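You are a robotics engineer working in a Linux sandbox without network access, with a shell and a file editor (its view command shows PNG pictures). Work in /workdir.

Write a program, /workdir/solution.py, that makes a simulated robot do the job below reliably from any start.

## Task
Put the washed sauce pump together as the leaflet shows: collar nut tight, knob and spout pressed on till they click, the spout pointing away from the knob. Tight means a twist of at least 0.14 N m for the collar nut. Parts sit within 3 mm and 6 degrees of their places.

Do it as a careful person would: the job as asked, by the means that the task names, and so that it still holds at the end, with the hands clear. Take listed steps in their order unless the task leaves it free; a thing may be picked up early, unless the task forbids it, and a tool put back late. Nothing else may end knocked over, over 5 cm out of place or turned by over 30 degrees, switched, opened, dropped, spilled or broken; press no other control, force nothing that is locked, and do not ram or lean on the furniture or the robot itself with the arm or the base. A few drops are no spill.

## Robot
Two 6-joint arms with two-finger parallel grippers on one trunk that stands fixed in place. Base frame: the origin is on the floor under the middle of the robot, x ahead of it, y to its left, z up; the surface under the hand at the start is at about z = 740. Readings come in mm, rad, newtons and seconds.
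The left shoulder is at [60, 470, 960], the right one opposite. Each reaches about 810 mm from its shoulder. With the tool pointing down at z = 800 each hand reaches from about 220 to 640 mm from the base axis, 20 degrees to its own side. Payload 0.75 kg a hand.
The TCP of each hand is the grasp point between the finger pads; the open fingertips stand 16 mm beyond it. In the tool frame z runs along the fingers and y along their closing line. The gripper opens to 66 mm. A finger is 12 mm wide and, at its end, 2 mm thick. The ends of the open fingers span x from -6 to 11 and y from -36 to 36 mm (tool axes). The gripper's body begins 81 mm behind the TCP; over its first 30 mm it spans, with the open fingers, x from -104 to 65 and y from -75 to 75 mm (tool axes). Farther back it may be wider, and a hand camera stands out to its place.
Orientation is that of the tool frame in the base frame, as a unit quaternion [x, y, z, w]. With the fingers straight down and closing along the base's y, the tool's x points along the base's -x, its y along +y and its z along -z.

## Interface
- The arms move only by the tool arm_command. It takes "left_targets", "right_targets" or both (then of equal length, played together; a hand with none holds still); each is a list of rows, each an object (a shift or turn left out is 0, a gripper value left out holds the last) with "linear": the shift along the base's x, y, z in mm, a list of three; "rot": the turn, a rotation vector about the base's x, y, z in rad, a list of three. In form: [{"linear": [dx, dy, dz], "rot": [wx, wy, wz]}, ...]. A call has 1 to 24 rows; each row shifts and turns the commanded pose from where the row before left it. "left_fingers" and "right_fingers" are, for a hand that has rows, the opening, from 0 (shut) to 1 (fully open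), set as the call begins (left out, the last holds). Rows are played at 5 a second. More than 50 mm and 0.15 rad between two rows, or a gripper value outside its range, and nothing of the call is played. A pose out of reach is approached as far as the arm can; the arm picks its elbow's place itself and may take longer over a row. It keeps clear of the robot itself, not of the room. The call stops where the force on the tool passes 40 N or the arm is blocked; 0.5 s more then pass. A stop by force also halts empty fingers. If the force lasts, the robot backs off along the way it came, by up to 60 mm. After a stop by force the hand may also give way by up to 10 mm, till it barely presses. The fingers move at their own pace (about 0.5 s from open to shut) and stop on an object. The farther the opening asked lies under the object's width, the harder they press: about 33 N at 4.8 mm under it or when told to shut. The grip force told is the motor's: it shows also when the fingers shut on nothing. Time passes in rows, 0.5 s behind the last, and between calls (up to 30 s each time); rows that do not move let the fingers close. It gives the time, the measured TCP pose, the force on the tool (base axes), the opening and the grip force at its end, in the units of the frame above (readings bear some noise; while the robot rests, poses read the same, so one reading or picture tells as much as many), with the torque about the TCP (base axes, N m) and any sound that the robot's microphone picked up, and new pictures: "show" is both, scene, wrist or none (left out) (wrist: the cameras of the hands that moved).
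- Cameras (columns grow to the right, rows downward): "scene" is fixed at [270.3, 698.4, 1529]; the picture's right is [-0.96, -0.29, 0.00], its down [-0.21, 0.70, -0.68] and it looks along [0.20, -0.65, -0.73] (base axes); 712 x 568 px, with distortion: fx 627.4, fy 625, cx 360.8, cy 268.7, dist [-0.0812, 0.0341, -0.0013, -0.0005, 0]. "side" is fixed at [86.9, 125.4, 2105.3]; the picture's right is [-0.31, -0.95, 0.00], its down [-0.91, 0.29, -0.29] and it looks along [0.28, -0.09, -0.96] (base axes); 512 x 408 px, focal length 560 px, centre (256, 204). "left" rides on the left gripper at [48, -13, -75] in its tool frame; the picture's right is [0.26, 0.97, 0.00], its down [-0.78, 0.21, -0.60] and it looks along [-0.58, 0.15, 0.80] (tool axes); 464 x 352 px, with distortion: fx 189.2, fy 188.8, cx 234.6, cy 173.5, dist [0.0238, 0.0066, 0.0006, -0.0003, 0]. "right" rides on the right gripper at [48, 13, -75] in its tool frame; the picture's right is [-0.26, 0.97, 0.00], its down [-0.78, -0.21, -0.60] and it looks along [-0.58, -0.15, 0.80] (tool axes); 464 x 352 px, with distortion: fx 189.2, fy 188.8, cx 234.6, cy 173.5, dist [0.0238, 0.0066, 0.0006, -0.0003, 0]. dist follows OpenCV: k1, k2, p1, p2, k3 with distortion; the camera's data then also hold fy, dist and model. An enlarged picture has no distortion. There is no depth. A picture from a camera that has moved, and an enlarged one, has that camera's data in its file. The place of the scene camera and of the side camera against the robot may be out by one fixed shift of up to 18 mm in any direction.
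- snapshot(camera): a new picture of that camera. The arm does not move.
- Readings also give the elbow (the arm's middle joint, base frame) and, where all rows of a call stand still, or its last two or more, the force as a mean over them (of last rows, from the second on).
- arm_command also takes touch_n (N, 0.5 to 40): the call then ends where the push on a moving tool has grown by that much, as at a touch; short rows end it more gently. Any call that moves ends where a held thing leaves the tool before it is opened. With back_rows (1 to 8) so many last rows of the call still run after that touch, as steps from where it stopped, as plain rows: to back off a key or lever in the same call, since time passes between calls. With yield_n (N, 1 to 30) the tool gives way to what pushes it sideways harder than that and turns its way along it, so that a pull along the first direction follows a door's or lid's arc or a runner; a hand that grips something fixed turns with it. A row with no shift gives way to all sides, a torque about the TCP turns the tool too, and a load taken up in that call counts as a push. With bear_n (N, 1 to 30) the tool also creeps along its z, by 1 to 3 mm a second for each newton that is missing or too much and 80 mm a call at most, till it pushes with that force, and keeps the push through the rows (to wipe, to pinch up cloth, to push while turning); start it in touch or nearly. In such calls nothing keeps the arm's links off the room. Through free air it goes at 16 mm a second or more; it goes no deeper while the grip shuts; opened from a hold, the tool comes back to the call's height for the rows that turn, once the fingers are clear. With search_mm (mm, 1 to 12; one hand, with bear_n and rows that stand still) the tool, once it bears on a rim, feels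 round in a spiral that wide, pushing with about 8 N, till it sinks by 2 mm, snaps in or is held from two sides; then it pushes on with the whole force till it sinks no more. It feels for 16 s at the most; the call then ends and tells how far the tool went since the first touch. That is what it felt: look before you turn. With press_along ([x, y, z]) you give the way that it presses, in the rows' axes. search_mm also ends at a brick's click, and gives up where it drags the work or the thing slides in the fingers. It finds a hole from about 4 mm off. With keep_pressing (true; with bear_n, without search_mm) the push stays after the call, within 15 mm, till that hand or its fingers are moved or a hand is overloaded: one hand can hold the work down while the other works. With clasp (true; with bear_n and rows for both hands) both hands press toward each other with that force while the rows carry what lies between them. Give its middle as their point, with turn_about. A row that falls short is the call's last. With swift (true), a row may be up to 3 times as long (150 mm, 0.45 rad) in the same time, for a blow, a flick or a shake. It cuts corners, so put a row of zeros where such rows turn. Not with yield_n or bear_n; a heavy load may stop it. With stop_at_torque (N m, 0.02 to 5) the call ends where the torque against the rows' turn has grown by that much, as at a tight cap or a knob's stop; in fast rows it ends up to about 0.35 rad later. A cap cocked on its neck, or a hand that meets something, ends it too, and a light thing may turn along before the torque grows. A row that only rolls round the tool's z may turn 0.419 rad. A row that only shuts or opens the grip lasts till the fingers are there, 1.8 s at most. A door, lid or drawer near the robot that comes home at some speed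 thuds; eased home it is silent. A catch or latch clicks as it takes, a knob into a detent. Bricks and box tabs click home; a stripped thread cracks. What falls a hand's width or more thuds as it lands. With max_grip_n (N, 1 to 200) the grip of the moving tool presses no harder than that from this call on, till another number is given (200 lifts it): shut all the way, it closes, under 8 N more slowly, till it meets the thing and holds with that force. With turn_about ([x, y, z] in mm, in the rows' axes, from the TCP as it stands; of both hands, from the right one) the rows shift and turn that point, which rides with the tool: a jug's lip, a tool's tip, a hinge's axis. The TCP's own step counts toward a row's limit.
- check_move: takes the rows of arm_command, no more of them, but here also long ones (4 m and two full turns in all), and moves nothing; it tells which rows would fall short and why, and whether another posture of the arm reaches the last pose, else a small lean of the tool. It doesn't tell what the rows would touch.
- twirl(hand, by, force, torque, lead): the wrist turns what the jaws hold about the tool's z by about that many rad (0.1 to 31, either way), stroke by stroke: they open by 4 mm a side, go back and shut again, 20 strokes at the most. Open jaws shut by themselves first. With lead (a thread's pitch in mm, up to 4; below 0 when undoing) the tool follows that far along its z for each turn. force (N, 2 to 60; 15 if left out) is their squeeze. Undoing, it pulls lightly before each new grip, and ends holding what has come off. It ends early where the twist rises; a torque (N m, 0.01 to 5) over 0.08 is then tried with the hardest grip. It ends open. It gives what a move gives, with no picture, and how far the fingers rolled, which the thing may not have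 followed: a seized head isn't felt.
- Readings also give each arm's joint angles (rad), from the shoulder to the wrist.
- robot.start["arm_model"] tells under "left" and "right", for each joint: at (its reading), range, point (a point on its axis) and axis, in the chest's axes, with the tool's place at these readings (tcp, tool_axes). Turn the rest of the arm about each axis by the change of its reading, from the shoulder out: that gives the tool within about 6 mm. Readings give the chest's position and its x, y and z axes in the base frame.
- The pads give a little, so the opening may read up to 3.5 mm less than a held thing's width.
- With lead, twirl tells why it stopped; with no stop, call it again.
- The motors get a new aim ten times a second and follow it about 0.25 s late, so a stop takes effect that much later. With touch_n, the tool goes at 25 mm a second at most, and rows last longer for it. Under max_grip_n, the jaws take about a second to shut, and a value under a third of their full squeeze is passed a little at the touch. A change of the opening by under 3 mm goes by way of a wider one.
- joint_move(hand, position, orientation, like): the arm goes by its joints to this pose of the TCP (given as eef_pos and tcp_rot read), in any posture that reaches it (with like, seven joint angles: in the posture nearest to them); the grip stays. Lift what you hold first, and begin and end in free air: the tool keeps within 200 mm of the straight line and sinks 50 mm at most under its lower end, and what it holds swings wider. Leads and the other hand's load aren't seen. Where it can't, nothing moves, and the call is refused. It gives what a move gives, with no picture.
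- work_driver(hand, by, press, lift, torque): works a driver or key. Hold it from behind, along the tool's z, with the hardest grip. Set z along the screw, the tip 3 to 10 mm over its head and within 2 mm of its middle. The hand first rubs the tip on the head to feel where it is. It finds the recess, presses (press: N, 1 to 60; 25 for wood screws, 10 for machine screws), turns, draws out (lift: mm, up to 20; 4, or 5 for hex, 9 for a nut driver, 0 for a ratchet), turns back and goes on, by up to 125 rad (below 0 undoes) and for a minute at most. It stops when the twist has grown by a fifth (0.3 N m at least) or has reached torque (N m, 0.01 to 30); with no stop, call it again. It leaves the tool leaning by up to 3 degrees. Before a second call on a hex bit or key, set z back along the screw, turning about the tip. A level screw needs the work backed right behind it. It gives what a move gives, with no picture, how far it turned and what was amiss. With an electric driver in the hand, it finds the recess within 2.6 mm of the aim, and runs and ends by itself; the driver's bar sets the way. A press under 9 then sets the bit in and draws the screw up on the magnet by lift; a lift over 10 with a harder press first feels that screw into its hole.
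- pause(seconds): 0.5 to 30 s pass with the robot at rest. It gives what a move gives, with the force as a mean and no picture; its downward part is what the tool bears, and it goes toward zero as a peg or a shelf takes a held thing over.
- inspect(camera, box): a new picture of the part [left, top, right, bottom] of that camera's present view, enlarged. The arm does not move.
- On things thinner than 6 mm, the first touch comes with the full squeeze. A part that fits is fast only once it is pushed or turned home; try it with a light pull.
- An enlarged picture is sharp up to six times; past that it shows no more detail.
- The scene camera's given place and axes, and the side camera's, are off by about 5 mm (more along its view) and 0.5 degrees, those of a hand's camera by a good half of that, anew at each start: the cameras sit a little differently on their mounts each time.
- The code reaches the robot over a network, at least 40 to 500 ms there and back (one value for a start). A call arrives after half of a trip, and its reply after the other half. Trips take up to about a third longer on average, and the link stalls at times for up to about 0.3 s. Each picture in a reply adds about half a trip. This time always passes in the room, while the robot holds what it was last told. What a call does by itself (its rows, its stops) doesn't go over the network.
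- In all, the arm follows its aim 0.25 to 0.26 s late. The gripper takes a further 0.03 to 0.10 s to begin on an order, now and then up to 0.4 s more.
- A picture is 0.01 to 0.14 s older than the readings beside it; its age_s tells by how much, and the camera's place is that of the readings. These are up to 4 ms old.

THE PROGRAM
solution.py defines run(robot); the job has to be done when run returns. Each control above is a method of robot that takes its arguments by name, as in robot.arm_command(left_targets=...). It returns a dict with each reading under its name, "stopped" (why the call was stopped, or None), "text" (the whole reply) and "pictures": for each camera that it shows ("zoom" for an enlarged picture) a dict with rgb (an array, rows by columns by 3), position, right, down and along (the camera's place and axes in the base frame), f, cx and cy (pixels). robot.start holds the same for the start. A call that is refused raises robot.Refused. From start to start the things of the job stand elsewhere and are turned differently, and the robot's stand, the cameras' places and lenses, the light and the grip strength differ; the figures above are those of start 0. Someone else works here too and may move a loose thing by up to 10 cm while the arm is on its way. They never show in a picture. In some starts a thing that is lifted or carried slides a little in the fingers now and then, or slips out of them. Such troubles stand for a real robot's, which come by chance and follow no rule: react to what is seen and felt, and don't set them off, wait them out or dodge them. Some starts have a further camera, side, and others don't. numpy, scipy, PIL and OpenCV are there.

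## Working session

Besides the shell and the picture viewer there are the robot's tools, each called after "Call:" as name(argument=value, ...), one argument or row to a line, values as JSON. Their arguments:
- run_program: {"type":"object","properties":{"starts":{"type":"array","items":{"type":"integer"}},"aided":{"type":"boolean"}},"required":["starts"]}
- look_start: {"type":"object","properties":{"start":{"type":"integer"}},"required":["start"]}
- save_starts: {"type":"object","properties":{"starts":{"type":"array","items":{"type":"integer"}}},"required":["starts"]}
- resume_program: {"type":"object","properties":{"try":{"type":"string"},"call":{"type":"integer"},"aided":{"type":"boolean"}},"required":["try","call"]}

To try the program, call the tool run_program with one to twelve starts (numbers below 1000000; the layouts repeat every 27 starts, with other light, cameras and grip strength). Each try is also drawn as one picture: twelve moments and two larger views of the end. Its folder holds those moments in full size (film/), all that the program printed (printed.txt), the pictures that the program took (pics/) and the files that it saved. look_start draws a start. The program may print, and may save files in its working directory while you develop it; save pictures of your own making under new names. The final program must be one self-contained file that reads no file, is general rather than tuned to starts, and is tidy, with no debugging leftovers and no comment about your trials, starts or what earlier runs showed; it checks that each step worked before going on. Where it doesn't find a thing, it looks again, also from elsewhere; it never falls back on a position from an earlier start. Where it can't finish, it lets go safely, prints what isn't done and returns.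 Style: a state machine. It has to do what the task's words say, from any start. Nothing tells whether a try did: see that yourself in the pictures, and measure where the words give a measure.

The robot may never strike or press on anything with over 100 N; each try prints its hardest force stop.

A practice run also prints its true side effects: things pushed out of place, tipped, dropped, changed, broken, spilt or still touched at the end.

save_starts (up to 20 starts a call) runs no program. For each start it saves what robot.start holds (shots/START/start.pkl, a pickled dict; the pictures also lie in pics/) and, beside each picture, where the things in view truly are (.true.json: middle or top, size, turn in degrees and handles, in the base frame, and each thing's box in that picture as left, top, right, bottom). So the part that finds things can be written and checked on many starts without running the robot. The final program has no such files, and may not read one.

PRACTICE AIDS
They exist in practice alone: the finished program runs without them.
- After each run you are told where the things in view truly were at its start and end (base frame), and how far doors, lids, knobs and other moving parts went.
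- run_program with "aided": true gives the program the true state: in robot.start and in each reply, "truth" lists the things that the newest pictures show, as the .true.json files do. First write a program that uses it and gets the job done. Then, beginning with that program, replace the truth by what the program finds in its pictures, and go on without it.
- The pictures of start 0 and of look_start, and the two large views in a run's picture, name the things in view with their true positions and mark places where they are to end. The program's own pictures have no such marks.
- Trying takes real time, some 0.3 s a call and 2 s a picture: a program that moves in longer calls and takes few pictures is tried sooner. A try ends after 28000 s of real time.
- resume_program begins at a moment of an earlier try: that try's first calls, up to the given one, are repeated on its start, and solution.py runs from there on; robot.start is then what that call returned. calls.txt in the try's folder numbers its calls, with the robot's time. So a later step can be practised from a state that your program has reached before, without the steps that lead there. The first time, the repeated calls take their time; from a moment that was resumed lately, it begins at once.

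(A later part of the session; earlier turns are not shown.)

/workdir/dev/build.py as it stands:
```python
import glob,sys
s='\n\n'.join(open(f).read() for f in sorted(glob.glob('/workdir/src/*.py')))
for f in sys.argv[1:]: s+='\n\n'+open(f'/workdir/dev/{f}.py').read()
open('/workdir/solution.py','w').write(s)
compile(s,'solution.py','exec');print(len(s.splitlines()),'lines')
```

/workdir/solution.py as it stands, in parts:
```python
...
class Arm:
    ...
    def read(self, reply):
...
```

```bash
cd /workdir; cat src/e_arm.py src/f_parts.py; cat dev/h.py
```

```text
# ---------------------------------------------------------------- one arm

UPPER, CROOK, FORE, HAND = np.hypot(59.55, 300), np.arctan2(59.55, 300), 300.0, 199.75
LOWEST = np.array([-3.054, -1.815, 0.035, -3.054, -1.833, -3.054])
HIGHEST = np.array([3.054, 1.222, 3.107, 3.054, 2.199, 3.054])
STIFFNESS = np.array([100, 220, 220, 55, 110, 25])


def weight_on(q):
    """Roughly the torque that the arm's weight puts on each joint (N m)."""
    (_, _, _, s3, s4, _), (_, _, _, c3, c4, _) = np.sin(q).T, np.cos(q).T
    s, c = np.sin(q.T[1] + q.T[2]), np.cos(q.T[1] + q.T[2])
    elbow = 4 * s + 0.8 * (s * c4 + c * c3 * s4)
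    return np.array([0 * s, 6 * np.sin(q.T[1] + CROOK) + elbow, elbow, -0.8 * s * s3 * s4,
                     0.8 * (c * s4 + s * c3 * c4), 0 * s]).T


class Linkage:
    """Where joint readings truly put a hand: the arm's geometry, with errors that are learnt from its camera.

    The errors are a step of the whole arm, an offset and a sag of each joint, and a passing step of the hand.
    """
    PASSING = np.r_[[1.5] * 3, [0.5 * DEG] * 3] ** 2
    GRAIN = np.r_[[0.4] * 3, [0.08 * DEG] * 3] ** 2

    def __init__(self, side, q):
        self.side, self.shoulder = side, np.array([60, -470 * side, 960.0])
        self.errors = np.zeros(24)
        self.doubt = np.diag(np.r_[np.r_[[30] * 3, np.array([0.5, 0.5, 0.7, 0.7, 0.7, 1, 4, 3, 4]) * DEG,
                                         0, 0.002, 0.002, 0.015, 0.015, 0] ** 2, self.PASSING])
        self.learn(q, self.true_pose(q), inv(inv(self.pose_doubt(q)) + spread(12, 90)))

    def frames(self, q):
        """The frames of the six joints and of the tool, by the book."""
        q, s = np.asarray(q).T, self.side
        links = (shift(self.shoulder) @ about(2, s * q[0]), about(1, q[1]),
                 shift((59.55, 0, 300)) @ about(1, q[2] - np.pi / 2), shift(FORE * X) @ about(0, s * q[3]),
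                 about(1, q[4]), about(0, s * q[5]), shift(HAND * X) @ about(1, np.pi / 2))
        return list(itertools.accumulate(links, np.matmul))

    def jacobian(self, q):
        *joints, tool = self.frames(q)
        axes = np.array([T[:3, k] * (1 if k == 1 else self.side) for T, k in zip(joints, (2, 1, 1, 0, 1, 0))])
        return np.c_[np.cross(axes, tool[:3, 3] - np.array(joints)[:, :3, 3]), axes].T

    def book_joints(self, T):
        """Joint angles for tool poses by the book, always with the wrist bent the same way."""
        wrist = T[..., :3, 3] - HAND * T[..., :3, 2] - self.shoulder
        way, span = np.arctan2(wrist[..., 1], wrist[..., 0]), np.clip(norm(wrist), 20, UPPER + FORE - 1e-3)
        slope = angle(wrist, Z)
        upper = slope - np.arccos((UPPER ** 2 + span ** 2 - FORE ** 2) / (2 * UPPER * span)) - CROOK
        fore = slope + np.arccos((FORE ** 2 + span ** 2 - UPPER ** 2) / (2 * FORE * span))
        M = about(1, np.pi / 2 - fore) @ about(2, -way) @ T
        return np.stack([self.side * way, upper, fore - upper,
                         self.side * np.arctan2(M[..., 1, 2], -M[..., 2, 2]),
                         np.arccos(np.clip(M[..., 0, 2], -1, 1)),
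                         self.side * np.arctan2(M[..., 0, 1], -M[..., 0, 0])], -1)

    def offsets(self, q, errors):
        return errors[6:12] + errors[12:18] * weight_on(q)

    def ends(self, errors):
        return shift(errors[:3]) @ turn(errors[3:6], self.shoulder), nudge(np.eye(4), errors[18:])

    def true_pose(self, q, errors=None):
        errors = self.errors if errors is None else errors
        base, hand = self.ends(errors)
        return base @ self.frames(q + self.offsets(q, errors))[-1] @ hand

    def joints(self, T):
        """The readings at which the hand truly has these poses."""
        base, hand = self.ends(self.errors)
        true = self.book_joints(inv(base) @ T @ inv(hand))
        return true - self.offsets(true - self.offsets(true, self.errors), self.errors)

    def slopes(self, q):
        T = self.true_pose(q)
        return np.array([step_to(T, self.true_pose(q, self.errors + 1e-5 * e)) for e in np.eye(24)]).T / 1e-5

    def pose_doubt(self, q):
        J = self.slopes(q)
        return J @ self.doubt @ J.T

    def learn(self, q, T, doubt):
        """Takes in that the hand was seen at T, which leaves it in so much doubt."""
        J = self.slopes(q)
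        before = J @ self.doubt @ J.T
        gain = self.doubt @ J.T @ inv(before)
        for _ in range(4):
            self.errors = self.errors + gain @ step_to(self.true_pose(q), T)
        self.doubt = self.doubt - gain @ (before - doubt) @ gain.T
        self.doubt = (self.doubt + self.doubt.T) / 2

    def forget(self, moved):
        """Lets the passing error fade as the joints move."""
        kept = np.r_[np.ones(18), np.full(6, np.exp(-moved / 0.6))]
        self.errors, self.doubt = self.errors * kept, self.doubt * np.outer(kept, kept)
        self.doubt[18:, 18:] += np.diag((1 - kept[18:] ** 2) * self.PASSING + (moved > 0) * self.GRAIN)


class Lag:
    """How far a motor must aim past its joint to move it: sag and friction, both learnt as the arm moves."""
    SAG = np.array([0, 2.7, 2.4, 13, 10.5, 0]) / 1000
    DRAG = np.array([[4.5, 4.5, 5.5, 1.2, 1.5, 3.3], [0, 1.05, 0, 0, 0, 0]]) / 1000
    SCATTER = np.array([1.0, 2.6, 5, 3, 4.3, 4]) / 1000

    def __init__(self):
        self.learnt = np.tile([0.0, 1.0], (6, 1))
        self.doubt = np.array([np.diag([s, 0.25]) ** 2 for s in self.SCATTER])

    def terms(self, q, way):
        return np.c_[np.ones(6), way * (self.DRAG[0] + self.DRAG[1] * abs(weight_on(q)))]

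    def lead(self, q, way):
        return dot(self.terms(q, way), self.learnt) - self.SAG * weight_on(q)

    def unsettle(self, much):
        self.doubt[:, 0, 0] += much * self.SCATTER ** 2

    def learn(self, q, way, lead, joints):
        terms = self.terms(q, way)
        spread_ = dot(self.doubt, terms[:, None])
        gain = joints[:, None] * spread_ / (dot(spread_, terms) + self.SCATTER ** 2)[:, None]
        self.learnt += gain * np.clip(lead - self.lead(q, way), -5 * self.SCATTER, 5 * self.SCATTER)[:, None]
        self.doubt -= gain[:, :, None] * spread_[:, None]


class Trouble(Exception):
    """Something didn't go as planned."""


class Arm:
    """Moves one arm by its joints, making up for their friction, and keeps track of its hand."""

    def __init__(self, robot, name):
        self.robot, self.name, self.side = robot, name, 1 if name == "right" else -1
        self.q = np.delete(robot.start[name + "_joint angles"], 2)
        self.links = Linkage(self.side, self.q)
        self.hand, self.clicked = Thing(PALM, margin=3), False
        self.fingers = [Thing(shape, None, self.hand, 1.2) for shape in FINGERS]
        self.read(robot.start)
        self.eye = Thing(None, inv(self.links.frames(self.q)[-1]) @ told_pose(robot.start["pictures"][name]), self.hand)
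        self.aim, self.way, self.lag = self.q, np.zeros(6), Lag()
        self.exerts = np.zeros(6)

    def read(self, reply):
        q = np.delete(reply[self.name + "_joint angles"], 2)
        missing = reply[self.name + "_eef_pos"] - self.links.frames(q)[-1][:3, 3]
        q += np.clip(np.linalg.pinv(self.links.jacobian(q)[:3]) @ missing, -5e-4, 5e-4)
        self.links.forget(norm(q - self.q))
        self.q, self.hand.T = q, self.links.true_pose(q)
        self.force, self.torque = (np.array(reply[self.name + key]) for key in ("_wrist_force", "_ft_torque"))
        self.width, self.reply = reply[self.name + "_gripper_width"], reply
        self.clicked |= any(sound in str(reply.get("heard")) for sound in ("snap", "click"))
        for finger, side in zip(self.fingers, (1, -1)):
            finger.local = shift(side * self.width / 2 * Y)

    def jump(self, q):
        """Lets the robot find its own way to these joint angles, which also tells where it aims."""
        T = self.links.frames(q)[-1]
        self.read(self.robot.joint_move(hand=self.name, position=T[:3, 3].tolist(), like=np.insert(q, 2, 0).tolist(),
                                        orientation=Rotation.from_matrix(T[:3, :3]).as_quat().tolist()))
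        self.aim, self.way = q, np.zeros(6)

    def send(self, aims, opening=None, **options):
        """Has the motors aim at these joint angles in turn."""
        poses, rows = self.links.frames(np.vstack([self.aim, *aims]))[-1], []
        for step in map(step_to, poses, poses[1:]):
            n = int(max(norm(step[:3]) / 49, norm(step[3:]) / 0.147)) + 1
            rows += [{"linear": (step[:3] / n).tolist(), "rot": (step[3:] / n).tolist()}] * n
        if opening is not None:
            options[self.name + "_fingers"] = float(np.clip(opening / 66, 0, 1))
        for first in range(0, len(rows), 24):
            self.read(self.robot.arm_command(**{self.name + "_targets": rows[first:first + 24]}, **options))
            if why := self.reply["stopped"]:
                self.aim = self.q
                if "is now the measured" not in why:
                    self.jump(self.q + self.lag.lead(self.q, 0))
                raise Trouble(f"the {self.name} arm was {why}")
        self.aim = aims[-1]

    def give(self, q):
        """How far the joints give under the force and torque that the hand is to exert."""
        return self.exerts * np.repeat((0.001, 1), 3) @ self.links.jacobian(q) / STIFFNESS

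    def follow(self, path, free=True, **options):
        """Takes the joints along a path. In free air, where they come to rest tells how they lag."""
        aims, last, driven, start = [], self.q, np.zeros(6, bool), self.q
        for q in path:
            moves = abs(q - last) > 0.5 * Lag.SCATTER
            self.way, last = np.where(moves, np.sign(q - last), self.way), np.where(moves, q, last)
            driven |= moves
            aims.append(q + self.lag.lead(q, self.way) + self.give(q))
        self.lag.unsettle(0.05 + min(2 * norm(path[-1] - start), 1))
        self.send(aims, **options)
        if free:
            self.lag.learn(self.q, self.way, self.aim - self.q - self.give(self.q), driven)

    def line(self, goals, pace):
        """The joint path that takes the hand straight to each of these poses, at so many mm a row."""
        poses = [self.hand.T]
        for goal in goals:
            step = step_to(poses[-1], goal)
            n = int(max(norm(step[:3]), 250 * norm(step[3:])) / pace) + 1
            poses += [nudge(poses[-1], share * step) for share in np.arange(1, n + 1) / n]
        return np.unwrap(self.links.joints(np.array(poses)), axis=0)[1:]

    def glide(self, *goals, pace=10, **options):
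        self.follow(self.line(goals, pace), **options)

    def settle(self, goal, run_up, across, up):
        """Comes to a pose from one side, a few times over if the hand comes to rest too far from it."""
        for attempt in range(5):
            self.glide(shift(run_up) @ goal, shift(run_up / 2) @ goal, goal)
            miss = step_to(self.hand.T, goal) / (1 + 0.15 * attempt)
            if norm(miss[:2]) < across and abs(miss[2]) < up:
                break

    def grip(self, opening, force=200):
        self.send([self.aim] * 2, opening, max_grip_n=force)
# ---------------------------------------------------------------- the parts and how they can be held

ALL_ROUND = round_z(24)
EITHER_END = np.vstack([ALL_ROUND, ALL_ROUND @ about(0, np.pi)])
PITCHES = about(1, np.arange(48) * 7.5 * DEG)
EVERY_WAY = (ALL_ROUND[:, None] @ PITCHES).reshape(-1, 4, 4)
SPARE, NEAR, FAR = 9, 22, 60


def barrier(value, easy, limit):
    """A cost that is nothing while the value is easy, 4 at its limit and steep beyond."""
    x = np.square(np.maximum((easy - value) / (easy - limit), 0))
    return x + 3 * x * x * x


def hand_balls(opening):
    """Middles and radii of balls that fill the hand, the more amply the farther they are from the fingertips."""
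    balls = np.vstack([(FINGER_BALLS + (0, opening / 2, 0, 0)) * (1, side, 1, 1) for side in (1, -1)] + [PALM_BALLS])
    return balls[:, :3], balls[:, 3] + 0.05 * (16 - balls[:, 2])


def backed(H, mm):
    """Hand poses drawn back along the fingers, and after a while upward too."""
    beyond = max(mm - NEAR, 0)
    return shift(0.6 * beyond * Z) @ H @ shift((0.5 * beyond - mm) * Z)


def hold(at, width, depth, ways=PITCHES, cost=0.0):
    """Grasps, turned in all these ways, that have a point of a part so deep past the TCP."""
    return [(grasp, width, cost) for grasp in shift(at) @ ways @ shift((-3, 0, -depth))]


class Part(Thing):
    """A loose thing.

    rests: the ways in which it lies on something flat (rotation vectors, degrees); the first few are steady.
    twins: the turns round its middle that leave it as it was. alike: those that leave it looking much the same.
    """

    def __init__(self, name, shape, rests, holds=(), twins=None, alike=(), steady=1, squeeze=200, weight=0,
                 slack=1.0, stir=2.0):
        super().__init__(shape, margin=1.5 if shape.envelope else 0.5)
        self.name, self.squeeze, self.weight, self.steady, self.slack = name, squeeze, weight, steady, slack
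        self.stir, self.seated, self.not_at = stir, False, []
        self.twins = round_z(1) if twins is None else shift(shape.middle) @ twins @ shift(-shape.middle)
        self.alike = [turn(way * DEG, shape.middle) for way in alike]
        self.stands = [shift(np.r_[-apply(R, shape.middle)[:2], -apply(R, shape.touch)[:, 2].min()]) @ R
                       for R in map(turn, np.array(rests) * DEG)]
        self.rests = np.vstack([self.yawed(T, 36 if shape.radius > 30 else 12) for T in self.stands])
        if holds:
            grasps, widths, costs = map(np.array, zip(*holds))
            for width in set(widths):
                middles, radii = hand_balls(width + SPARE)
                for mm in 0, 15:
                    some = (widths == width) & (costs < 8)
                    gaps = shape.distance(apply(backed(grasps[some], mm), middles)) - radii
                    costs[some] += barrier(gaps.min(1), 3.5, 0.5)
            self.grasps, self.widths, self.costs = grasps[costs < 8], widths[costs < 8], costs[costs < 8]

    def lose(self):
        """Forgets where the part is, and doubts that place from now on."""
        self.not_at.append(self.middle)
        self.parent = self.local = None

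    def yawed(self, stand, n):
        return round_z(1 if len(self.twins) > 1 and abs(stand[2, 2]) > 0.99 else n) @ stand


def make_parts():
    up, lying, over = 0 * X, 90 * X, 180 * X
    across, along = (np.vstack(round_z(4)[k::2, None] @ PITCHES) for k in (1, 0))
    coarse = EVERY_WAY[::2]
    tabs = hold((-74, 0, 23), 4, 8, across) + hold((74, 0, 23), 4, 8, across)
    walls = [grasp for at, ways in ((-72.2 * X, across), (72.2 * X, across), (-47.2 * Y, along))
             for grasp in hold(at + (JAR_RIM - 8) * Z, 5.5, 6, ways)]
    tubes = [grasp for x, width in ((BARREL_X, 32), (OUTLET_X, 23)) for z, ways in ((102, EVERY_WAY), (65, coarse), (35, coarse))
             for grasp in hold((x, 0, z), width, 8, ways)]
    pipes = hold(28 * Z, 24, 10, EVERY_WAY) + hold(8 * Z, 16, 10, coarse, 1) + hold(44 * Z, 12, 11, coarse, 2)
    pipes += hold((30, 0, 60), 12, 11.5, about(1, np.pi / 2) @ coarse, 1)
    rod = hold(72 * Z, 10, 6) + hold(68 * Z, 10, 12, cost=0.5) + hold(30 * Z, 10, 11) + hold(7 * Z, 25, 9)
    rims = hold(8 * Z, 22, 12) + hold(11 * Z, 22, 12, cost=1.5)
    rims += [grasp for roll in about(0, np.array([-16, 16]) * DEG) for grasp in hold(8 * Z, 23, 13, roll @ PITCHES, 4)]
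    return [Part("jar", JAR, [up], walls),
            Part("lid", LID, [up], tabs, alike=[180 * Z], weight=1.5, stir=0),
            Part("pump body", BODY, [up, 91 * X, -91 * X], tubes, alike=[180 * Z], steady=3, weight=2.5),
            Part("collar nut", NUT, [up, lying, over], hold(16 * Z, 45, 6) + hold(21 * Z, 45, 10, cost=1), ALL_ROUND, [over]),
            Part("knob", KNOB, [up, lying, over], hold(11.5 * Z, 36, 9) + hold(11.5 * Z, 36, 13, cost=1), ALL_ROUND, [over],
                 stir=1),
            Part("spout", SPOUT, [103 * X, -103 * X, 31 * Y], pipes, steady=2),
            Part("plunger", PLUNGER, [up, 96 * X], rod, ALL_ROUND, steady=2),
            Part("spring", SPRING, [up, lying], hold(33 * Z, 24, 8), EITHER_END, np.outer(range(60, 360, 60), Z),
                 squeeze=20),
            *[Part("ring", RING, [up, lying], rims, EITHER_END, squeeze=24, stir=0.5) for _ in range(2)],
            *[Part("ball", BALL, [up], hold(0 * Z, 14, 10, round_z(1)) + hold(0 * Z, 14, 13, round_z(1), 1.5), EVERY_WAY,
                   squeeze=14, slack=2.0) for _ in range(2)]]
import pickle,time,os,json,re,traceback,types
np.set_printoptions(precision=1,suppress=True,linewidth=220)
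_G=globals()
class _Pk(pickle.Pickler):
    def persistent_id(self,o):
        if isinstance(o,Spy): return 'robot'
        if isinstance(o,Shape): return ('F',FINGERS.index(o)) if o in FINGERS else [k for k,v in _G.items() if v is o][0]
        if isinstance(o,type) and _G.get(o.__name__) is o and o.__module__==Job.__module__: return o.__name__
def _load(f,robot):
    u=type('U',(pickle.Unpickler,),dict(persistent_load=lambda s,k: robot if k=='robot' else FINGERS[k[1]] if isinstance(k,tuple) else _G[k]))(open(f,'rb'));return u.load()
def overlay(view,things,scale=1.5):
    im=(255*(view.rgb[:,:,::-1]/255)**.65).astype(np.uint8);scale=min(scale,1400/im.shape[1])
    im=cv2.warpAffine(im,np.array([[scale,0,0],[0,scale,0.]]),tuple((view.size*scale).astype(int)),flags=cv2.INTER_CUBIC)
    for l in outlines([view],things,160):
        for p,b in zip(l.pixels()[0],l.border): cv2.circle(im,tuple(int(x) for x in p*scale*16),14,(0,0,255) if b else (255,255,0),-1,cv2.LINE_AA,4)
    return im
class Spy:
    def __init__(s,robot,n=0,out='.',rec=None):
        s.r,s.n,s.out,s.rec,s.views,s.job,s.truth,s.t=robot,n,out,rec,[],None,{},0;s.start=robot and robot.start
        for d in('ck','rec','dbg'): os.makedirs(f'{out}/{d}',exist_ok=True)
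        s.log=open(f'{out}/log.txt','w');_G['SPY']=s
    def flush(s):
        for n,v in s.views:
            if s.job and s.job.scene: s.job.scene.screen([v]);cv2.imwrite(f'{s.out}/dbg/{n:03d}.jpg',overlay(v,s.job.scene.things+[f for a in s.job.arms for f in a.fingers if not a.parked]))
            if s.job and s.job.scene: pickle.dump(dict(eye=v.eye.T,things=[(getattr(t,'name','board'),t.T,t.parent is v.eye.parent) for t in s.job.scene.things],fingers=[f.T for a in s.job.arms for f in a.fingers if not a.parked]),open(f'{s.out}/dbg/{n:03d}.pkl','wb'))
        s.views=[]
    def __getattr__(s,name):
        if name.startswith('__'): raise AttributeError(name)
        if name=='Refused': return s.r.Refused if s.r else ZeroDivisionError
        def call(**k):
            if name not in('inspect','snapshot'): s.flush()
            s.n+=1
            if s.rec:
                nm,k0,r=pickle.load(open(f'{s.rec}/rec/{s.n:03d}.pkl','rb'))
                if nm!=name: raise SystemExit(f'replay diverged at {s.n}: {name} vs {nm}')
            else:
                r=getattr(s.r,name)(**k);pickle.dump((name,k,dict(r)),open(f'{s.out}/rec/{s.n:03d}.pkl','wb'))
            s.t=r.get('t',s.t)
            if r.get('truth'): s.truth=r['truth']
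            odd=[l for l in r.get('text','').split('\n') if l and not re.match(r'(t|left_\w+|right_\w+|\w+_joint angles|chest \w+):|.*picture|.*of its own|.*joints allow|taken|stops so far|.*mean force',l)]
            if odd: P('   !',' / '.join(odd)[:300])
            return r
        return call
def P(*a): QUIET or print(f'{SPY.n:3d}',*[f'{x:.2f}' if isinstance(x,float) else x for x in a],file=SPY.log,flush=True)
def st(a,b): s=step_to(a,b);return f'{s[:3]}{s[3:]/DEG}'
def _wrap(owner,name):
    def deco(f):
        old=_G[name] if owner is None else getattr(owner,name)
        new=functools.wraps(old)(lambda *a,**k: f(old,*a,**k))
        _G.__setitem__(name,new) if owner is None else setattr(owner,name,new)
    return deco
for _n in('whole','close_up','mosaic'):
    @_wrap(Camera,_n)
    def _(old,*a,**k): v=old(*a,**k);SPY.views.append((SPY.n,v));return v
@_wrap(None,'track')
def _(old,views,things,m,*a,**k): T=m.T;r=old(views,things,m,*a,**k);P('   track',getattr(m,'name','eye'),r,st(T,m.T));return r
@_wrap(Worker,'orient')
def _(old,A): T=A.hand.T;v=old(A);P('   orient',support([v],[t for t in A.scene.things if t is not A.held]),st(T,A.hand.T),'at',A.hand.T[:3,3].round(),'pitch %.0f'%(pitch(A.hand.T)/DEG));return v
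@_wrap(Worker,'find_fingers')
def _(old,A,v): T=A.eye.local;old(A,v);P('   fingers',support([v],A.fingers),st(T,A.eye.local))
@_wrap(Scene,'fit_loose')
def _(old,S,views,p,T,*a):
    r=old(S,views,p,T,*a)
    if a: P('   loose',p.name,r,int(explained(views,p)),st(T,p.T))
    return r
@_wrap(Scene,'find')
def _(old,S,views,p,*a,**k): 
    m=p.middle if p.local is not None else 0*X;r=old(S,views,p,*a,**k)
    if not r or norm(m-p.middle)>6: P('   find',p.name,r,r and p.middle.round())
    return r
@_wrap(Arm,'settle')
def _(old,A,goal,*a,**k): n=SPY.n;old(A,goal,*a,**k);P('   settle',SPY.n-n,step_to(A.hand.T,goal)[:3])
@_wrap(Arm,'grip')
def _(old,A,*a,**k): T=A.hand.T;old(A,*a,**k);P('   grip',A.width,A.reply[A.name+'_grasp_force'],step_to(T,A.hand.T)[:3],'F',A.force)
@_wrap(Worker,'lower')
def _(old,A,place,twin):
    try: old(A,place,twin)
    except Trouble:
        if A.mate.post: A.mate.look_at(A.held,border=25)
        raise
    finally: P('   lower',(A.held.T-place.pose(-1)@twin)[2,3],'F',A.force)
@_wrap(Worker,'gauge')
def _(old,A,t,p,d):
    global QUIET
    rel=lambda: np.r_[A.held.middle-apply(t.T,p),rotvec(A.held.T@inv(R)@J@inv(A.scene.jar.T))/DEG];R,J=A.held.T,A.scene.jar.T;a=rel();QUIET=True
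    try: old(A,t,p,d)
    finally: QUIET=False
    V=[v for n,v in SPY.views[-2:]];d=rel()-a;P('   gauge',*['%d'%(100*support([v],x)) for x in([A.held],A.scene.pump) for v in V],d[:3],d[3:],'miss',st(A.held.T@inv(SPY.job.twin),SPY.job.place.pose(-2)))
QUIET=False
@_wrap(Arm,'glide')
def _(old,A,*g,**k):
    old(A,*g,**k)
    if len(g)>10 and k.get('pace')==6: P('   stir',step_to(g[-1],A.hand.T)[:3],'F',A.force)
@_wrap(Job,'is_tight')
def _(old,J,axis):
    r=old(J,axis);T={t['name'].split()[-1]:t for t in SPY.truth}
    if J.twists[-1]-np.median(J.twists)>.07: P('   twist',J.turned/2/np.pi,J.twists[-1],np.median(J.twists),step_to(axis,J.nut_axis())[5]/DEG,J.scene.nut.local[2,3])
    return r
@_wrap(Arm,'follow')
def _(old,A,*a,**k):
    old(A,*a,**k)
    if A.exerts[2]<-3.5: P('   push',A.exerts[2],A.hand.T[:3,3],A.force)
@_wrap(Scene,'lies_inside')
def _(old,S,v,p,m): P('   inside',float(v.colour_at("red", m + grid(*[np.arange(-8, 8.1,.5)] * 2, [0])).mean()),support([v],[S.body]));return old(S,v,p,m)
@_wrap(Route,'next_place')
def _(old,R,*a,**k):
    r=old(R,*a,**k)
    if r[0] is not R.goal: P('   RELAY',r[0].point(-1).round())
    return r
@_wrap(Scene,'review')
def _(old,*a):
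    import fcntl,ctypes
    with open('/tmp/survey%d.lock'%(os.getpid()*7919%1009%3),'w') as f:
        try: r=old(*a);P('   review',len(a[1]),*['%d/%.1f'%(100*x,y) for x,y in r.values()]);return r
        finally: SPY.flush();[v.cache.clear() for v in a[1]];ctypes.CDLL('libc.so.6').malloc_trim(0)
def true_part(job):
    n=job.part.name.split()[-1]
    P('   true',*[f"{np.array(t['centre']).astype(int)} t{t['tilt']} y{t['yaw']:.0f}" for t in SPY.truth if t['name'].endswith(n)],'mine',job.part.middle.round() if job.part.local is not None else None)
def true_stack():
    tr=SPY.truth;tr=tr if isinstance(tr,list) else []
    j=[t for t in tr if t['name']=='sauce jar']
    if j: P('   TRUE',j[0]['centre'],j[0]['yaw'],*[f"| {t['name'].split()[-1]} {(np.array(t['centre'][:2])-j[0]['centre'][:2]).astype(int)} z{t['foot_top_z'][0]:.0f} t{t['tilt']} y{t['yaw']:.0f}" for t in tr if t is not j[0] and 'board' not in t['name'] and abs(np.array(t['centre'][:2])-j[0]['centre'][:2]).max()<75 and t['foot_top_z'][0]>753])
def drive(job,cfg):
    SPY.job=job;t0=time.time();k=0
    try:
        while job.state:
            k+=1;name=job.state.__name__;part=job.steps[0].part.name if job.steps else ''
            if name!='search': _Pk(open(f'{SPY.out}/ck/{SPY.n:03d}_{name}.pkl','wb')).dump(job)
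            P(name.upper(),part,job.arm.name if job.arm else '','t=%.0f real=%.0f cpu=%.0f mem=%d'%(SPY.t,time.time()-t0,time.process_time(),__import__('resource').getrusage(0).ru_maxrss/1024))
            if re.match(cfg.get('stop','^$'),f'{name} {part}') or k>cfg.get('states',400): break
            nt=len(job.troubles);job.advance()
            if len(job.troubles)>nt:
                e=job.troubles[-1];P('TROUBLE',str(e) if isinstance(e,Trouble) else 'BUG '+''.join(traceback.format_exception(e))[-900:]);job.troubles[-1]=str(e)
                if job.steps: true_part(job)
                if not isinstance(e,Trouble) and not cfg.get('bugs'): print('BUG');break
                if nt+1>=cfg.get('troubles',99): print('TROUBLES',part);break
            SPY.flush()
            if name in('plan','approach') and job.pick: P('   pick',job.pick.cost,job.pick.arm.name,job.pick.width)
            if name.startswith('check') or name=='search' and job.tugs: true_stack()
            if name=='tug': P('   TUG',job.tugs[-1][2],job.arm.force)
            if name=='plan' and job.steps: true_part(job)
        if cfg.get('then'): exec(open('/workdir/dev/'+cfg['then']).read(),dict(_G,job=job))
    except Exception: P(traceback.format_exc()[-900:]);print('FAILED')
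    SPY.flush()
def run(robot):
    cfg=json.load(open('/workdir/dev/cfg.json'));cv2.setNumThreads(1)
    if cfg.get('resume'):
        f=cfg['resume'];job=_load(f,Spy(robot,int(os.path.basename(f).split('_')[0])))
        if cfg.get('patch'): exec(cfg['patch'],dict(_G,job=job))
    else:
        S=dict(robot.start)
        if int(sum(S['left_eef_pos'])*10)%100<100*cfg.get('noside',0): S['pictures']={k:v for k,v in S['pictures'].items() if k!='side'}
        pickle.dump(S,open('start.pkl','wb'));spy=Spy(robot);spy.start=S;job=Job(spy);P('CAMERAS',*S['pictures'])
    drive(job,cfg)
```

```bash
cd /workdir; cat src/h_plan.py; python3 dev/build.py h; python3 -c "
import ast;ast.parse(open('solution.py').read())"; wc solution.py; df -h /workdir | tail -1; du -sh runs
```

```text
# ---------------------------------------------------------------- choosing hands, grasps and ways

HOPELESS, REGRASP = 150, 3.5
Pick = collections.namedtuple("Pick", "cost arm twin grasp width")


def strain(q):
    """The cost of a posture: a straight elbow, a straight or folded wrist, a joint near its end."""
    room = np.minimum(q - LOWEST, HIGHEST - q) / (0.4, 0.1, 0.5, 0.4, 0.1, 0.4)
    cost = (barrier(q[..., 2], 1.0, 0.5) + barrier(q[..., 4], 0.5, 0.22) + barrier(q[..., 4], 1.55, 1.9)
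            + barrier(room.min(-1), 1, 0.3))
    return cost + (cost / 5) ** 5


def pitch(H):
    """How far the fingers lean from straight down; above 0, the hand's camera is underneath."""
    return np.arctan2(-H[..., 2, 0], -H[..., 2, 2])


def tightness(gaps):
    return barrier(gaps.min(-1), 6, 0.5) + 0.02 * (ramp(gaps, 20, 0) ** 2).sum(-1)


def crowding(scene, part, H, opening):
    """The cost of what the open hand comes near on its way to these poses, and of what blocks its camera."""
    middles, radii = hand_balls(opening)
    points = np.concatenate([apply(backed(H, mm), middles) for mm in (0, NEAR, FAR)], 1)
    sight = apply(backed(H, NEAR), np.linspace((48, 0, -75), (6, 0, NEAR), 16))
    return (tightness(scene.gaps(points, part) - np.tile(radii, 3)) + 0.04 * scene.unknown(points).sum(1)
            + 2 * ramp(scene.gaps(sight, part).min(1), 8, 3))


def best_opening(scene, part, H, width):
    """How far to open the fingers round a part: wide, unless there is little room."""
    return width + min((SPARE, 12, 16), key=lambda spare: crowding(scene, part, H[None], width + spare)[0] - spare / 4)


def hold_costs(scene, part, T, rise, arms, grasps, widths, rough=False):
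    """For each arm, grasp and twin, the cost of taking or leaving the part at T. Roughly, only the board is near."""
    H = T @ part.twins @ grasps[:, None]
    cost, low = np.full((len(arms), *H.shape[:2]), np.inf), np.full(H.shape[:2], np.inf)
    for width in set(widths):
        (middles, radii), some = hand_balls(width + SPARE), (H[..., 2, 2] < 0.2) & (widths == width)[:, None]
        heights = H[some][:, 2, :3] @ middles.T + H[some][:, 2, 3:] - radii
        low[some] = barrier(heights.min(1) - (BOARD_TOP if rough else TABLE - 6), 6, 0.5)
    fits = low < HOPELESS
    for arm, own in zip(arms, cost):
        q = np.array([arm.links.joints(P) for P in (H[fits], backed(H[fits], FAR), shift(rise * Z) @ H[fits])])
        own[fits] = strain(q).max(0) + barrier(np.ptp(q, axis=0).max(-1), 0.6, 1.3) + 1 + H[fits][:, 2, 2]
        own[fits] += part.weight * ramp(abs(q[0, :, 5]), 1.5, 2.6)
    for width in set(widths) if not rough else ():
        some = (cost.min(0) < HOPELESS) & (widths == width)[:, None]
        low[some] = crowding(scene, part, H[some], width + SPARE)
    lever = dot(np.cross(apply(T, part.shape.middle) - H[..., :3, 3], Z), H[..., :3, 1])
    return cost + low + (lever * part.weight / 60) ** 2


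def best_stroke(scene, arms, nut, T):
    """The arm, its first grasp and the angle for the easiest long stroke that turns a nut at T clockwise."""
    cost, strokes = hold_costs(scene, nut, T, 10, arms, nut.grasps, nut.widths), []
    q = np.array([arm.links.joints((T @ nut.twins @ nut.grasps[:, None]).reshape(-1, 4, 4)) for arm in arms])
    q = q.reshape(*cost.shape, 6)
    cost = cost + barrier(abs(q - np.roll(q, 1, 2)).max(-1), 0.5, 0.9)
    for n in range(2, 10):
        total = np.max([np.roll(cost, k, 2) for k in range(n + 1)], 0) + 16 / n
        a, k, j = np.unravel_index(total.argmin(), total.shape)
        strokes.append((total.min(), arms[a], nut.twins[j] @ nut.grasps[k], n * 15 * DEG))
    return min(strokes, key=lambda stroke: stroke[0])[1:]


def vantage(scene, arm, eye, target, off_fingers=22):
    """The cost and the easiest pose of the hand, near its present one, with its camera at eye and the target in view."""
    H = shift(eye) @ EVERY_WAY @ shift(-arm.eye.local[:3, 3])
    x, y, z = (unit(target - eye) @ H[:, :3, :3]).T
    H = H[(abs(np.arctan2(x, z) + off_fingers * DEG) < 20 * DEG) & (abs(y + 0.1 * arm.side) < 0.17)]
    q, (middles, radii) = arm.links.joints(H), hand_balls(arm.width)
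    cost = strain(q) + barrier((scene.gaps(apply(H, middles)) - radii).min(1), 15, 5) + norm(q - arm.q)
    return cost.min(), H[cost.argmin()]


def lookout(scene, arm, worker, target):
    """The best pose for a hand to watch from the side what the other one does at a target."""
    own, posts = worker.eye.T[:3, 3] - target, []
    points = apply(worker.held.T, thinned(worker.held.shape.touch, 60)) - 20 * Z if worker.held else target[None]
    for way in about(2, heading(arm.links.shoulder - target) + np.arange(-45, 46, 15) * DEG)[:, :3, 0]:
        eye = target + 280 * way + 70 * Z
        cost, H = vantage(scene, arm, eye, target)
        hidden = np.any([part.shape.hides(apply(inv(part.T), points), apply(inv(part.T), eye), 1)
                         for part in (worker.hand, *worker.fingers)], 0).mean()
        gap = worker.gaps(apply(H, hand_balls(66)[0])).min()
        posts.append((cost + 6 * hidden + 6 * (way @ unit(own)) ** 2 + barrier(gap, 110, 60), H))
    return min(posts, key=lambda post: post[0])[1]


class Place:
    """Where a part can be let go, or so many mm of play short of it, turned so on its base.

    It gets there by stages, each of them a thing, a point on it, and the part's height above that point.
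    In some places it has to be pressed home.
    """

    def __init__(self, base, stages, turned=pose(), play=6.5, pressed=False):
        self.base, self.stages, self.turned, self.play, self.pressed = base, stages, turned, play, pressed

    def point(self, stage):
        return apply(self.stages[stage][0].T, self.stages[stage][1])

    def pose(self, stage):
        return pose(self.base.T[:3, :3], self.point(stage) + self.stages[stage][2] * Z) @ self.turned


def free_places(scene, arms, part):
    """Places on the board with room round them, as near to both arms as may be."""
    spots = grid(np.arange(-90, 91, 15), np.arange(-255, 256, 15), [0])
    points = apply(scene.board.T, spots)
    around = points[:, None] + np.vstack([r * ALL_ROUND[:, :3, 0] for r in np.linspace(0, part.shape.radius + 45, 9)])
    taken = (scene.gaps(around + 7 * Z, part) < 6) @ np.repeat(np.linspace(1, 0.1, 9), 24)
    far = np.max([norm(points - arm.links.shoulder) for arm in arms], 0)
    chosen = []
    for spot in spots[np.argsort(taken + far / 25)]:
        if len(chosen) < 6 and all(norm(spot - other) > 55 for other in chosen):
            chosen.append(spot)
    places = [Place(scene.board, [(scene.board, spot, 12), (scene.board, spot, 0)], turned)
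              for spot in chosen for stand in part.stands[:part.steady] for turned in part.yawed(stand, 8)]
    body = np.vstack([part.shape.touch, thinned(part.shape.skin, 900)])
    return [place for place in places if scene.gaps(apply(place.pose(-1), body) + 3 * Z, part).min() > 2]


class Route:
    """The cheapest way for a part to its goal: in one go, or set down and taken anew on the way."""

    def __init__(self, scene, arms, part, goal, perches):
        self.scene, self.arms, self.part, self.goal = scene, arms, part, goal
        self.costs = {goal: self.costs_at(goal)}
        start = hold_costs(scene, part, part.T, 45, arms, part.grasps, part.widths).min(-1)
        self.solve()
        if (start + self.onward).min() > REGRASP + 3:
            rough = free_places(scene, arms, part) + perches
            self.costs.update({place: self.costs_at(place, True) for place in rough})
            for _ in range(25):
                self.solve()
                doubtful = set(self.stops(start)) & set(rough)
                if not doubtful:
                    break
                for place in doubtful:
                    self.costs[place] = self.costs_at(place)
                    rough.remove(place)
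            self.rest.update({place: self.rest[place] + 2 for place in rough})

    def costs_at(self, place, rough=False):
        return self.place_costs(place, self.arms, self.part.grasps, self.part.widths, rough).min(-1) + 0.7 * rough

    def place_costs(self, place, arms, grasps, widths, rough=False):
        T = place.pose(-1)
        cost = hold_costs(self.scene, self.part, T, (place.pose(0) - T)[2, 3] + 25, arms, grasps, widths, rough)
        if place.pressed:
            cost += (norm(apply(grasps, 10 * Z[None])[..., :2]) / 6) ** 2
        if place.base is not self.scene.board:
            H = place.pose(0) @ self.part.twins @ grasps[:, None]
            x, z = (dot(place.point(0) - H[..., :3, 3], H[..., :3, axis]) for axis in (0, 2))
            liked = -25 if self.part.shape is BALL else 30
            cost += 2 * ramp((x - 48) / (z + 75), -0.15, 0.1) + np.minimum((pitch(H) / DEG - liked) ** 2 / 1600, 1.2)
        return cost

    def solve(self):
        """Works out what is left to pay from each place on, and from each grasp on."""
        self.onward = self.costs[self.goal] + self.part.costs
        for _ in range(3):
            self.rest = {place: REGRASP + (cost + self.onward).min() for place, cost in self.costs.items()} | {self.goal: 0}
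            self.onward = np.min([cost + self.rest[place] for place, cost in self.costs.items()], 0) + self.part.costs

    def stops(self, cost):
        """The places on the cheapest way on from a pick with these costs."""
        places = []
        while self.goal not in places and len(places) < 4:
            best = (cost + self.onward).argmin()
            places.append(min(self.costs, key=lambda place: self.costs[place].flat[best] + self.rest[place]))
            cost = self.costs[places[-1]]
        return places

    def first(self, near=None):
        """The next pick. An arm that is near already goes first, turned as it is."""
        part = self.part
        cost = hold_costs(self.scene, part, part.T, 45, self.arms, part.grasps, part.widths) + self.onward[..., None]
        if near:
            H = part.T @ part.twins @ part.grasps[:, None]
            turned = np.arccos(np.clip(((H * near.hand.T)[..., :3, :3].sum((-1, -2)) - 1) / 2, -1, 1))
            cost += (2 + 0.2 * cost.min()) * np.array([ramp(turned + (arm is not near), 0, 0.6) for arm in self.arms])
        a, k, j = np.unravel_index(cost.argmin(), cost.shape)
        return Pick(cost.min(), self.arms[a], part.twins[j], part.grasps[k], part.widths[k])

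    def next_place(self, arm, aside=False):
        """The place and the twin for the part as this arm now holds it: on its way, or else aside on the board."""
        grasp, width = inv(self.part.local)[None], np.array([arm.width])
        costs = {place: rest + self.place_costs(place, [arm], grasp, width)[0, 0] + aside * HOPELESS
                 for place, rest in self.rest.items()}
        if min(cost.min() for cost in costs.values()) > 25:
            costs.update({place: 15 + self.place_costs(place, [arm], grasp, width)[0, 0]
                          for place in free_places(self.scene, self.arms, self.part)})
        place = min(costs, key=lambda place: costs[place].min())
        if costs[place].min() > 10 * HOPELESS:
            raise Trouble(f"the {self.part.name} can't be put anywhere as it is held")
        return place, self.part.twins[costs[place].argmin()]


def access(scene, arms, steps, parts, way=(0, 0, 0)):
    """The cost of taking each of these parts once the steps before its own are done, with the jar moved by so much."""
    costs, saved = {}, {part: (part.parent, part.local) for part in scene.parts}
    scene.jar.T = shift(way) @ scene.jar.T
    for part, place, seat in steps:
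        if part in parts:
            cost = hold_costs(scene, part, part.T, 45, arms, part.grasps, part.widths).min((0, 2)) + part.costs
            costs[part] = 60 * np.tanh(cost.min() / 60)
        part.parent, part.local = place.base, seat
    for part in scene.parts:
        part.parent, part.local = saved[part]
    return costs


def best_tug(scene, arms, steps):
    """What to hold, how, and which way to pull, to get the jar away from parts behind it. None if it may stay."""
    jar, handle = scene.jar, scene.lid if scene.lid.seated else scene.jar
    loose = [part for part in scene.parts if part.local is not None and not part.rides(jar)]
    now = access(scene, arms, steps, [part for part in loose if jar.distance(part.middle) < 220])
    blocked = [part for part in now if now[part] > 7 and jar.distance(part.middle) < 120]
    walls = apply(jar.T, thinned(JAR.skin[JAR.skin[:, 2] < 40], 900))
    walls[:, 2] = np.maximum(walls[:, 2], BOARD_TOP + 8)
    best, tug = 25 if scene.lid.seated else 3, None

    def room(way):
        on_board = (BOARD.high - abs(apply(inv(scene.board.T), walls + way)))[:, :2].min()
        return min([on_board + 20] + [thing.distance(walls + way).min() for thing in (scene.board, *loose)])

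    def gain(parts, way):
        return sum(now[part] - cost for part, cost in access(scene, arms, steps, parts, way).items())

    for side in (-Y, X, -X) if blocked else ():
        leading = handle.grasps[:, :3, 3] @ side > 35
        grasps, widths = handle.grasps[leading], handle.widths[leading]
        for way in np.outer(np.arange(15, 136, 15), jar.T[:3, :3] @ side * (1, 1, 0)):
            if not leading.any() or room(way) < min(7, room(0) - 1):
                break
            cost = np.max([hold_costs(scene, handle, shift(k * way) @ handle.T, 0, arms, grasps, widths) for k in (0, 1)], 0)
            cost = cost[..., 0] + handle.costs[leading]
            (a, k), trouble = np.unravel_index(cost.argmin(), cost.shape), cost.min() / 2 + norm(way) / 40
            if gain(blocked, way) - trouble > best and (worth := gain(now, way) - trouble) > best:
                best, tug = worth, (handle, Pick(cost.min(), arms[a], pose(), grasps[k], widths[k]), way)
    return tug


def way_between(scene, arm, goal):
    """A joint path to a posture that keeps the hand, and what it holds, well above everything."""
    middles, radii = hand_balls(arm.width)
    if arm.held:
        middles = np.vstack([middles, apply(arm.held.local, thinned(arm.held.shape.touch, 60))])
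        radii = np.r_[radii, np.full(len(middles) - len(radii), 5)]
    up, ways = np.array([0, -1, 0.15, 0, 0, 0]), []
    for first, last in itertools.product((0, 0.12, 0.28, 0.5), repeat=2):
        corners = [arm.q, arm.q + first * up, goal + last * up, goal]
        path = [np.linspace(a, b, int(norm((b - a) * (14, 14, 10, 7, 7, 7)) + 0.99) + 1)[1:]
                for a, b in zip(corners, corners[1:])]
        path = np.clip(np.vstack([*path, goal]), LOWEST, HIGHEST)
        points = apply(arm.links.true_pose(np.vstack([path, (path[1:] + path[:-1]) / 2])), middles)
        risk = barrier((scene.gaps(points, arm.held) - radii).min(1), 40, 8) + scene.unknown(points).max(1)
        ways.append((first + last + risk.sum(), path))
    return min(ways, key=lambda way: way[0])[1]
2456 lines
  2456  15494 127196 solution.py
/dev/vda        252G   15G   67G  18% /
13G	runs
```

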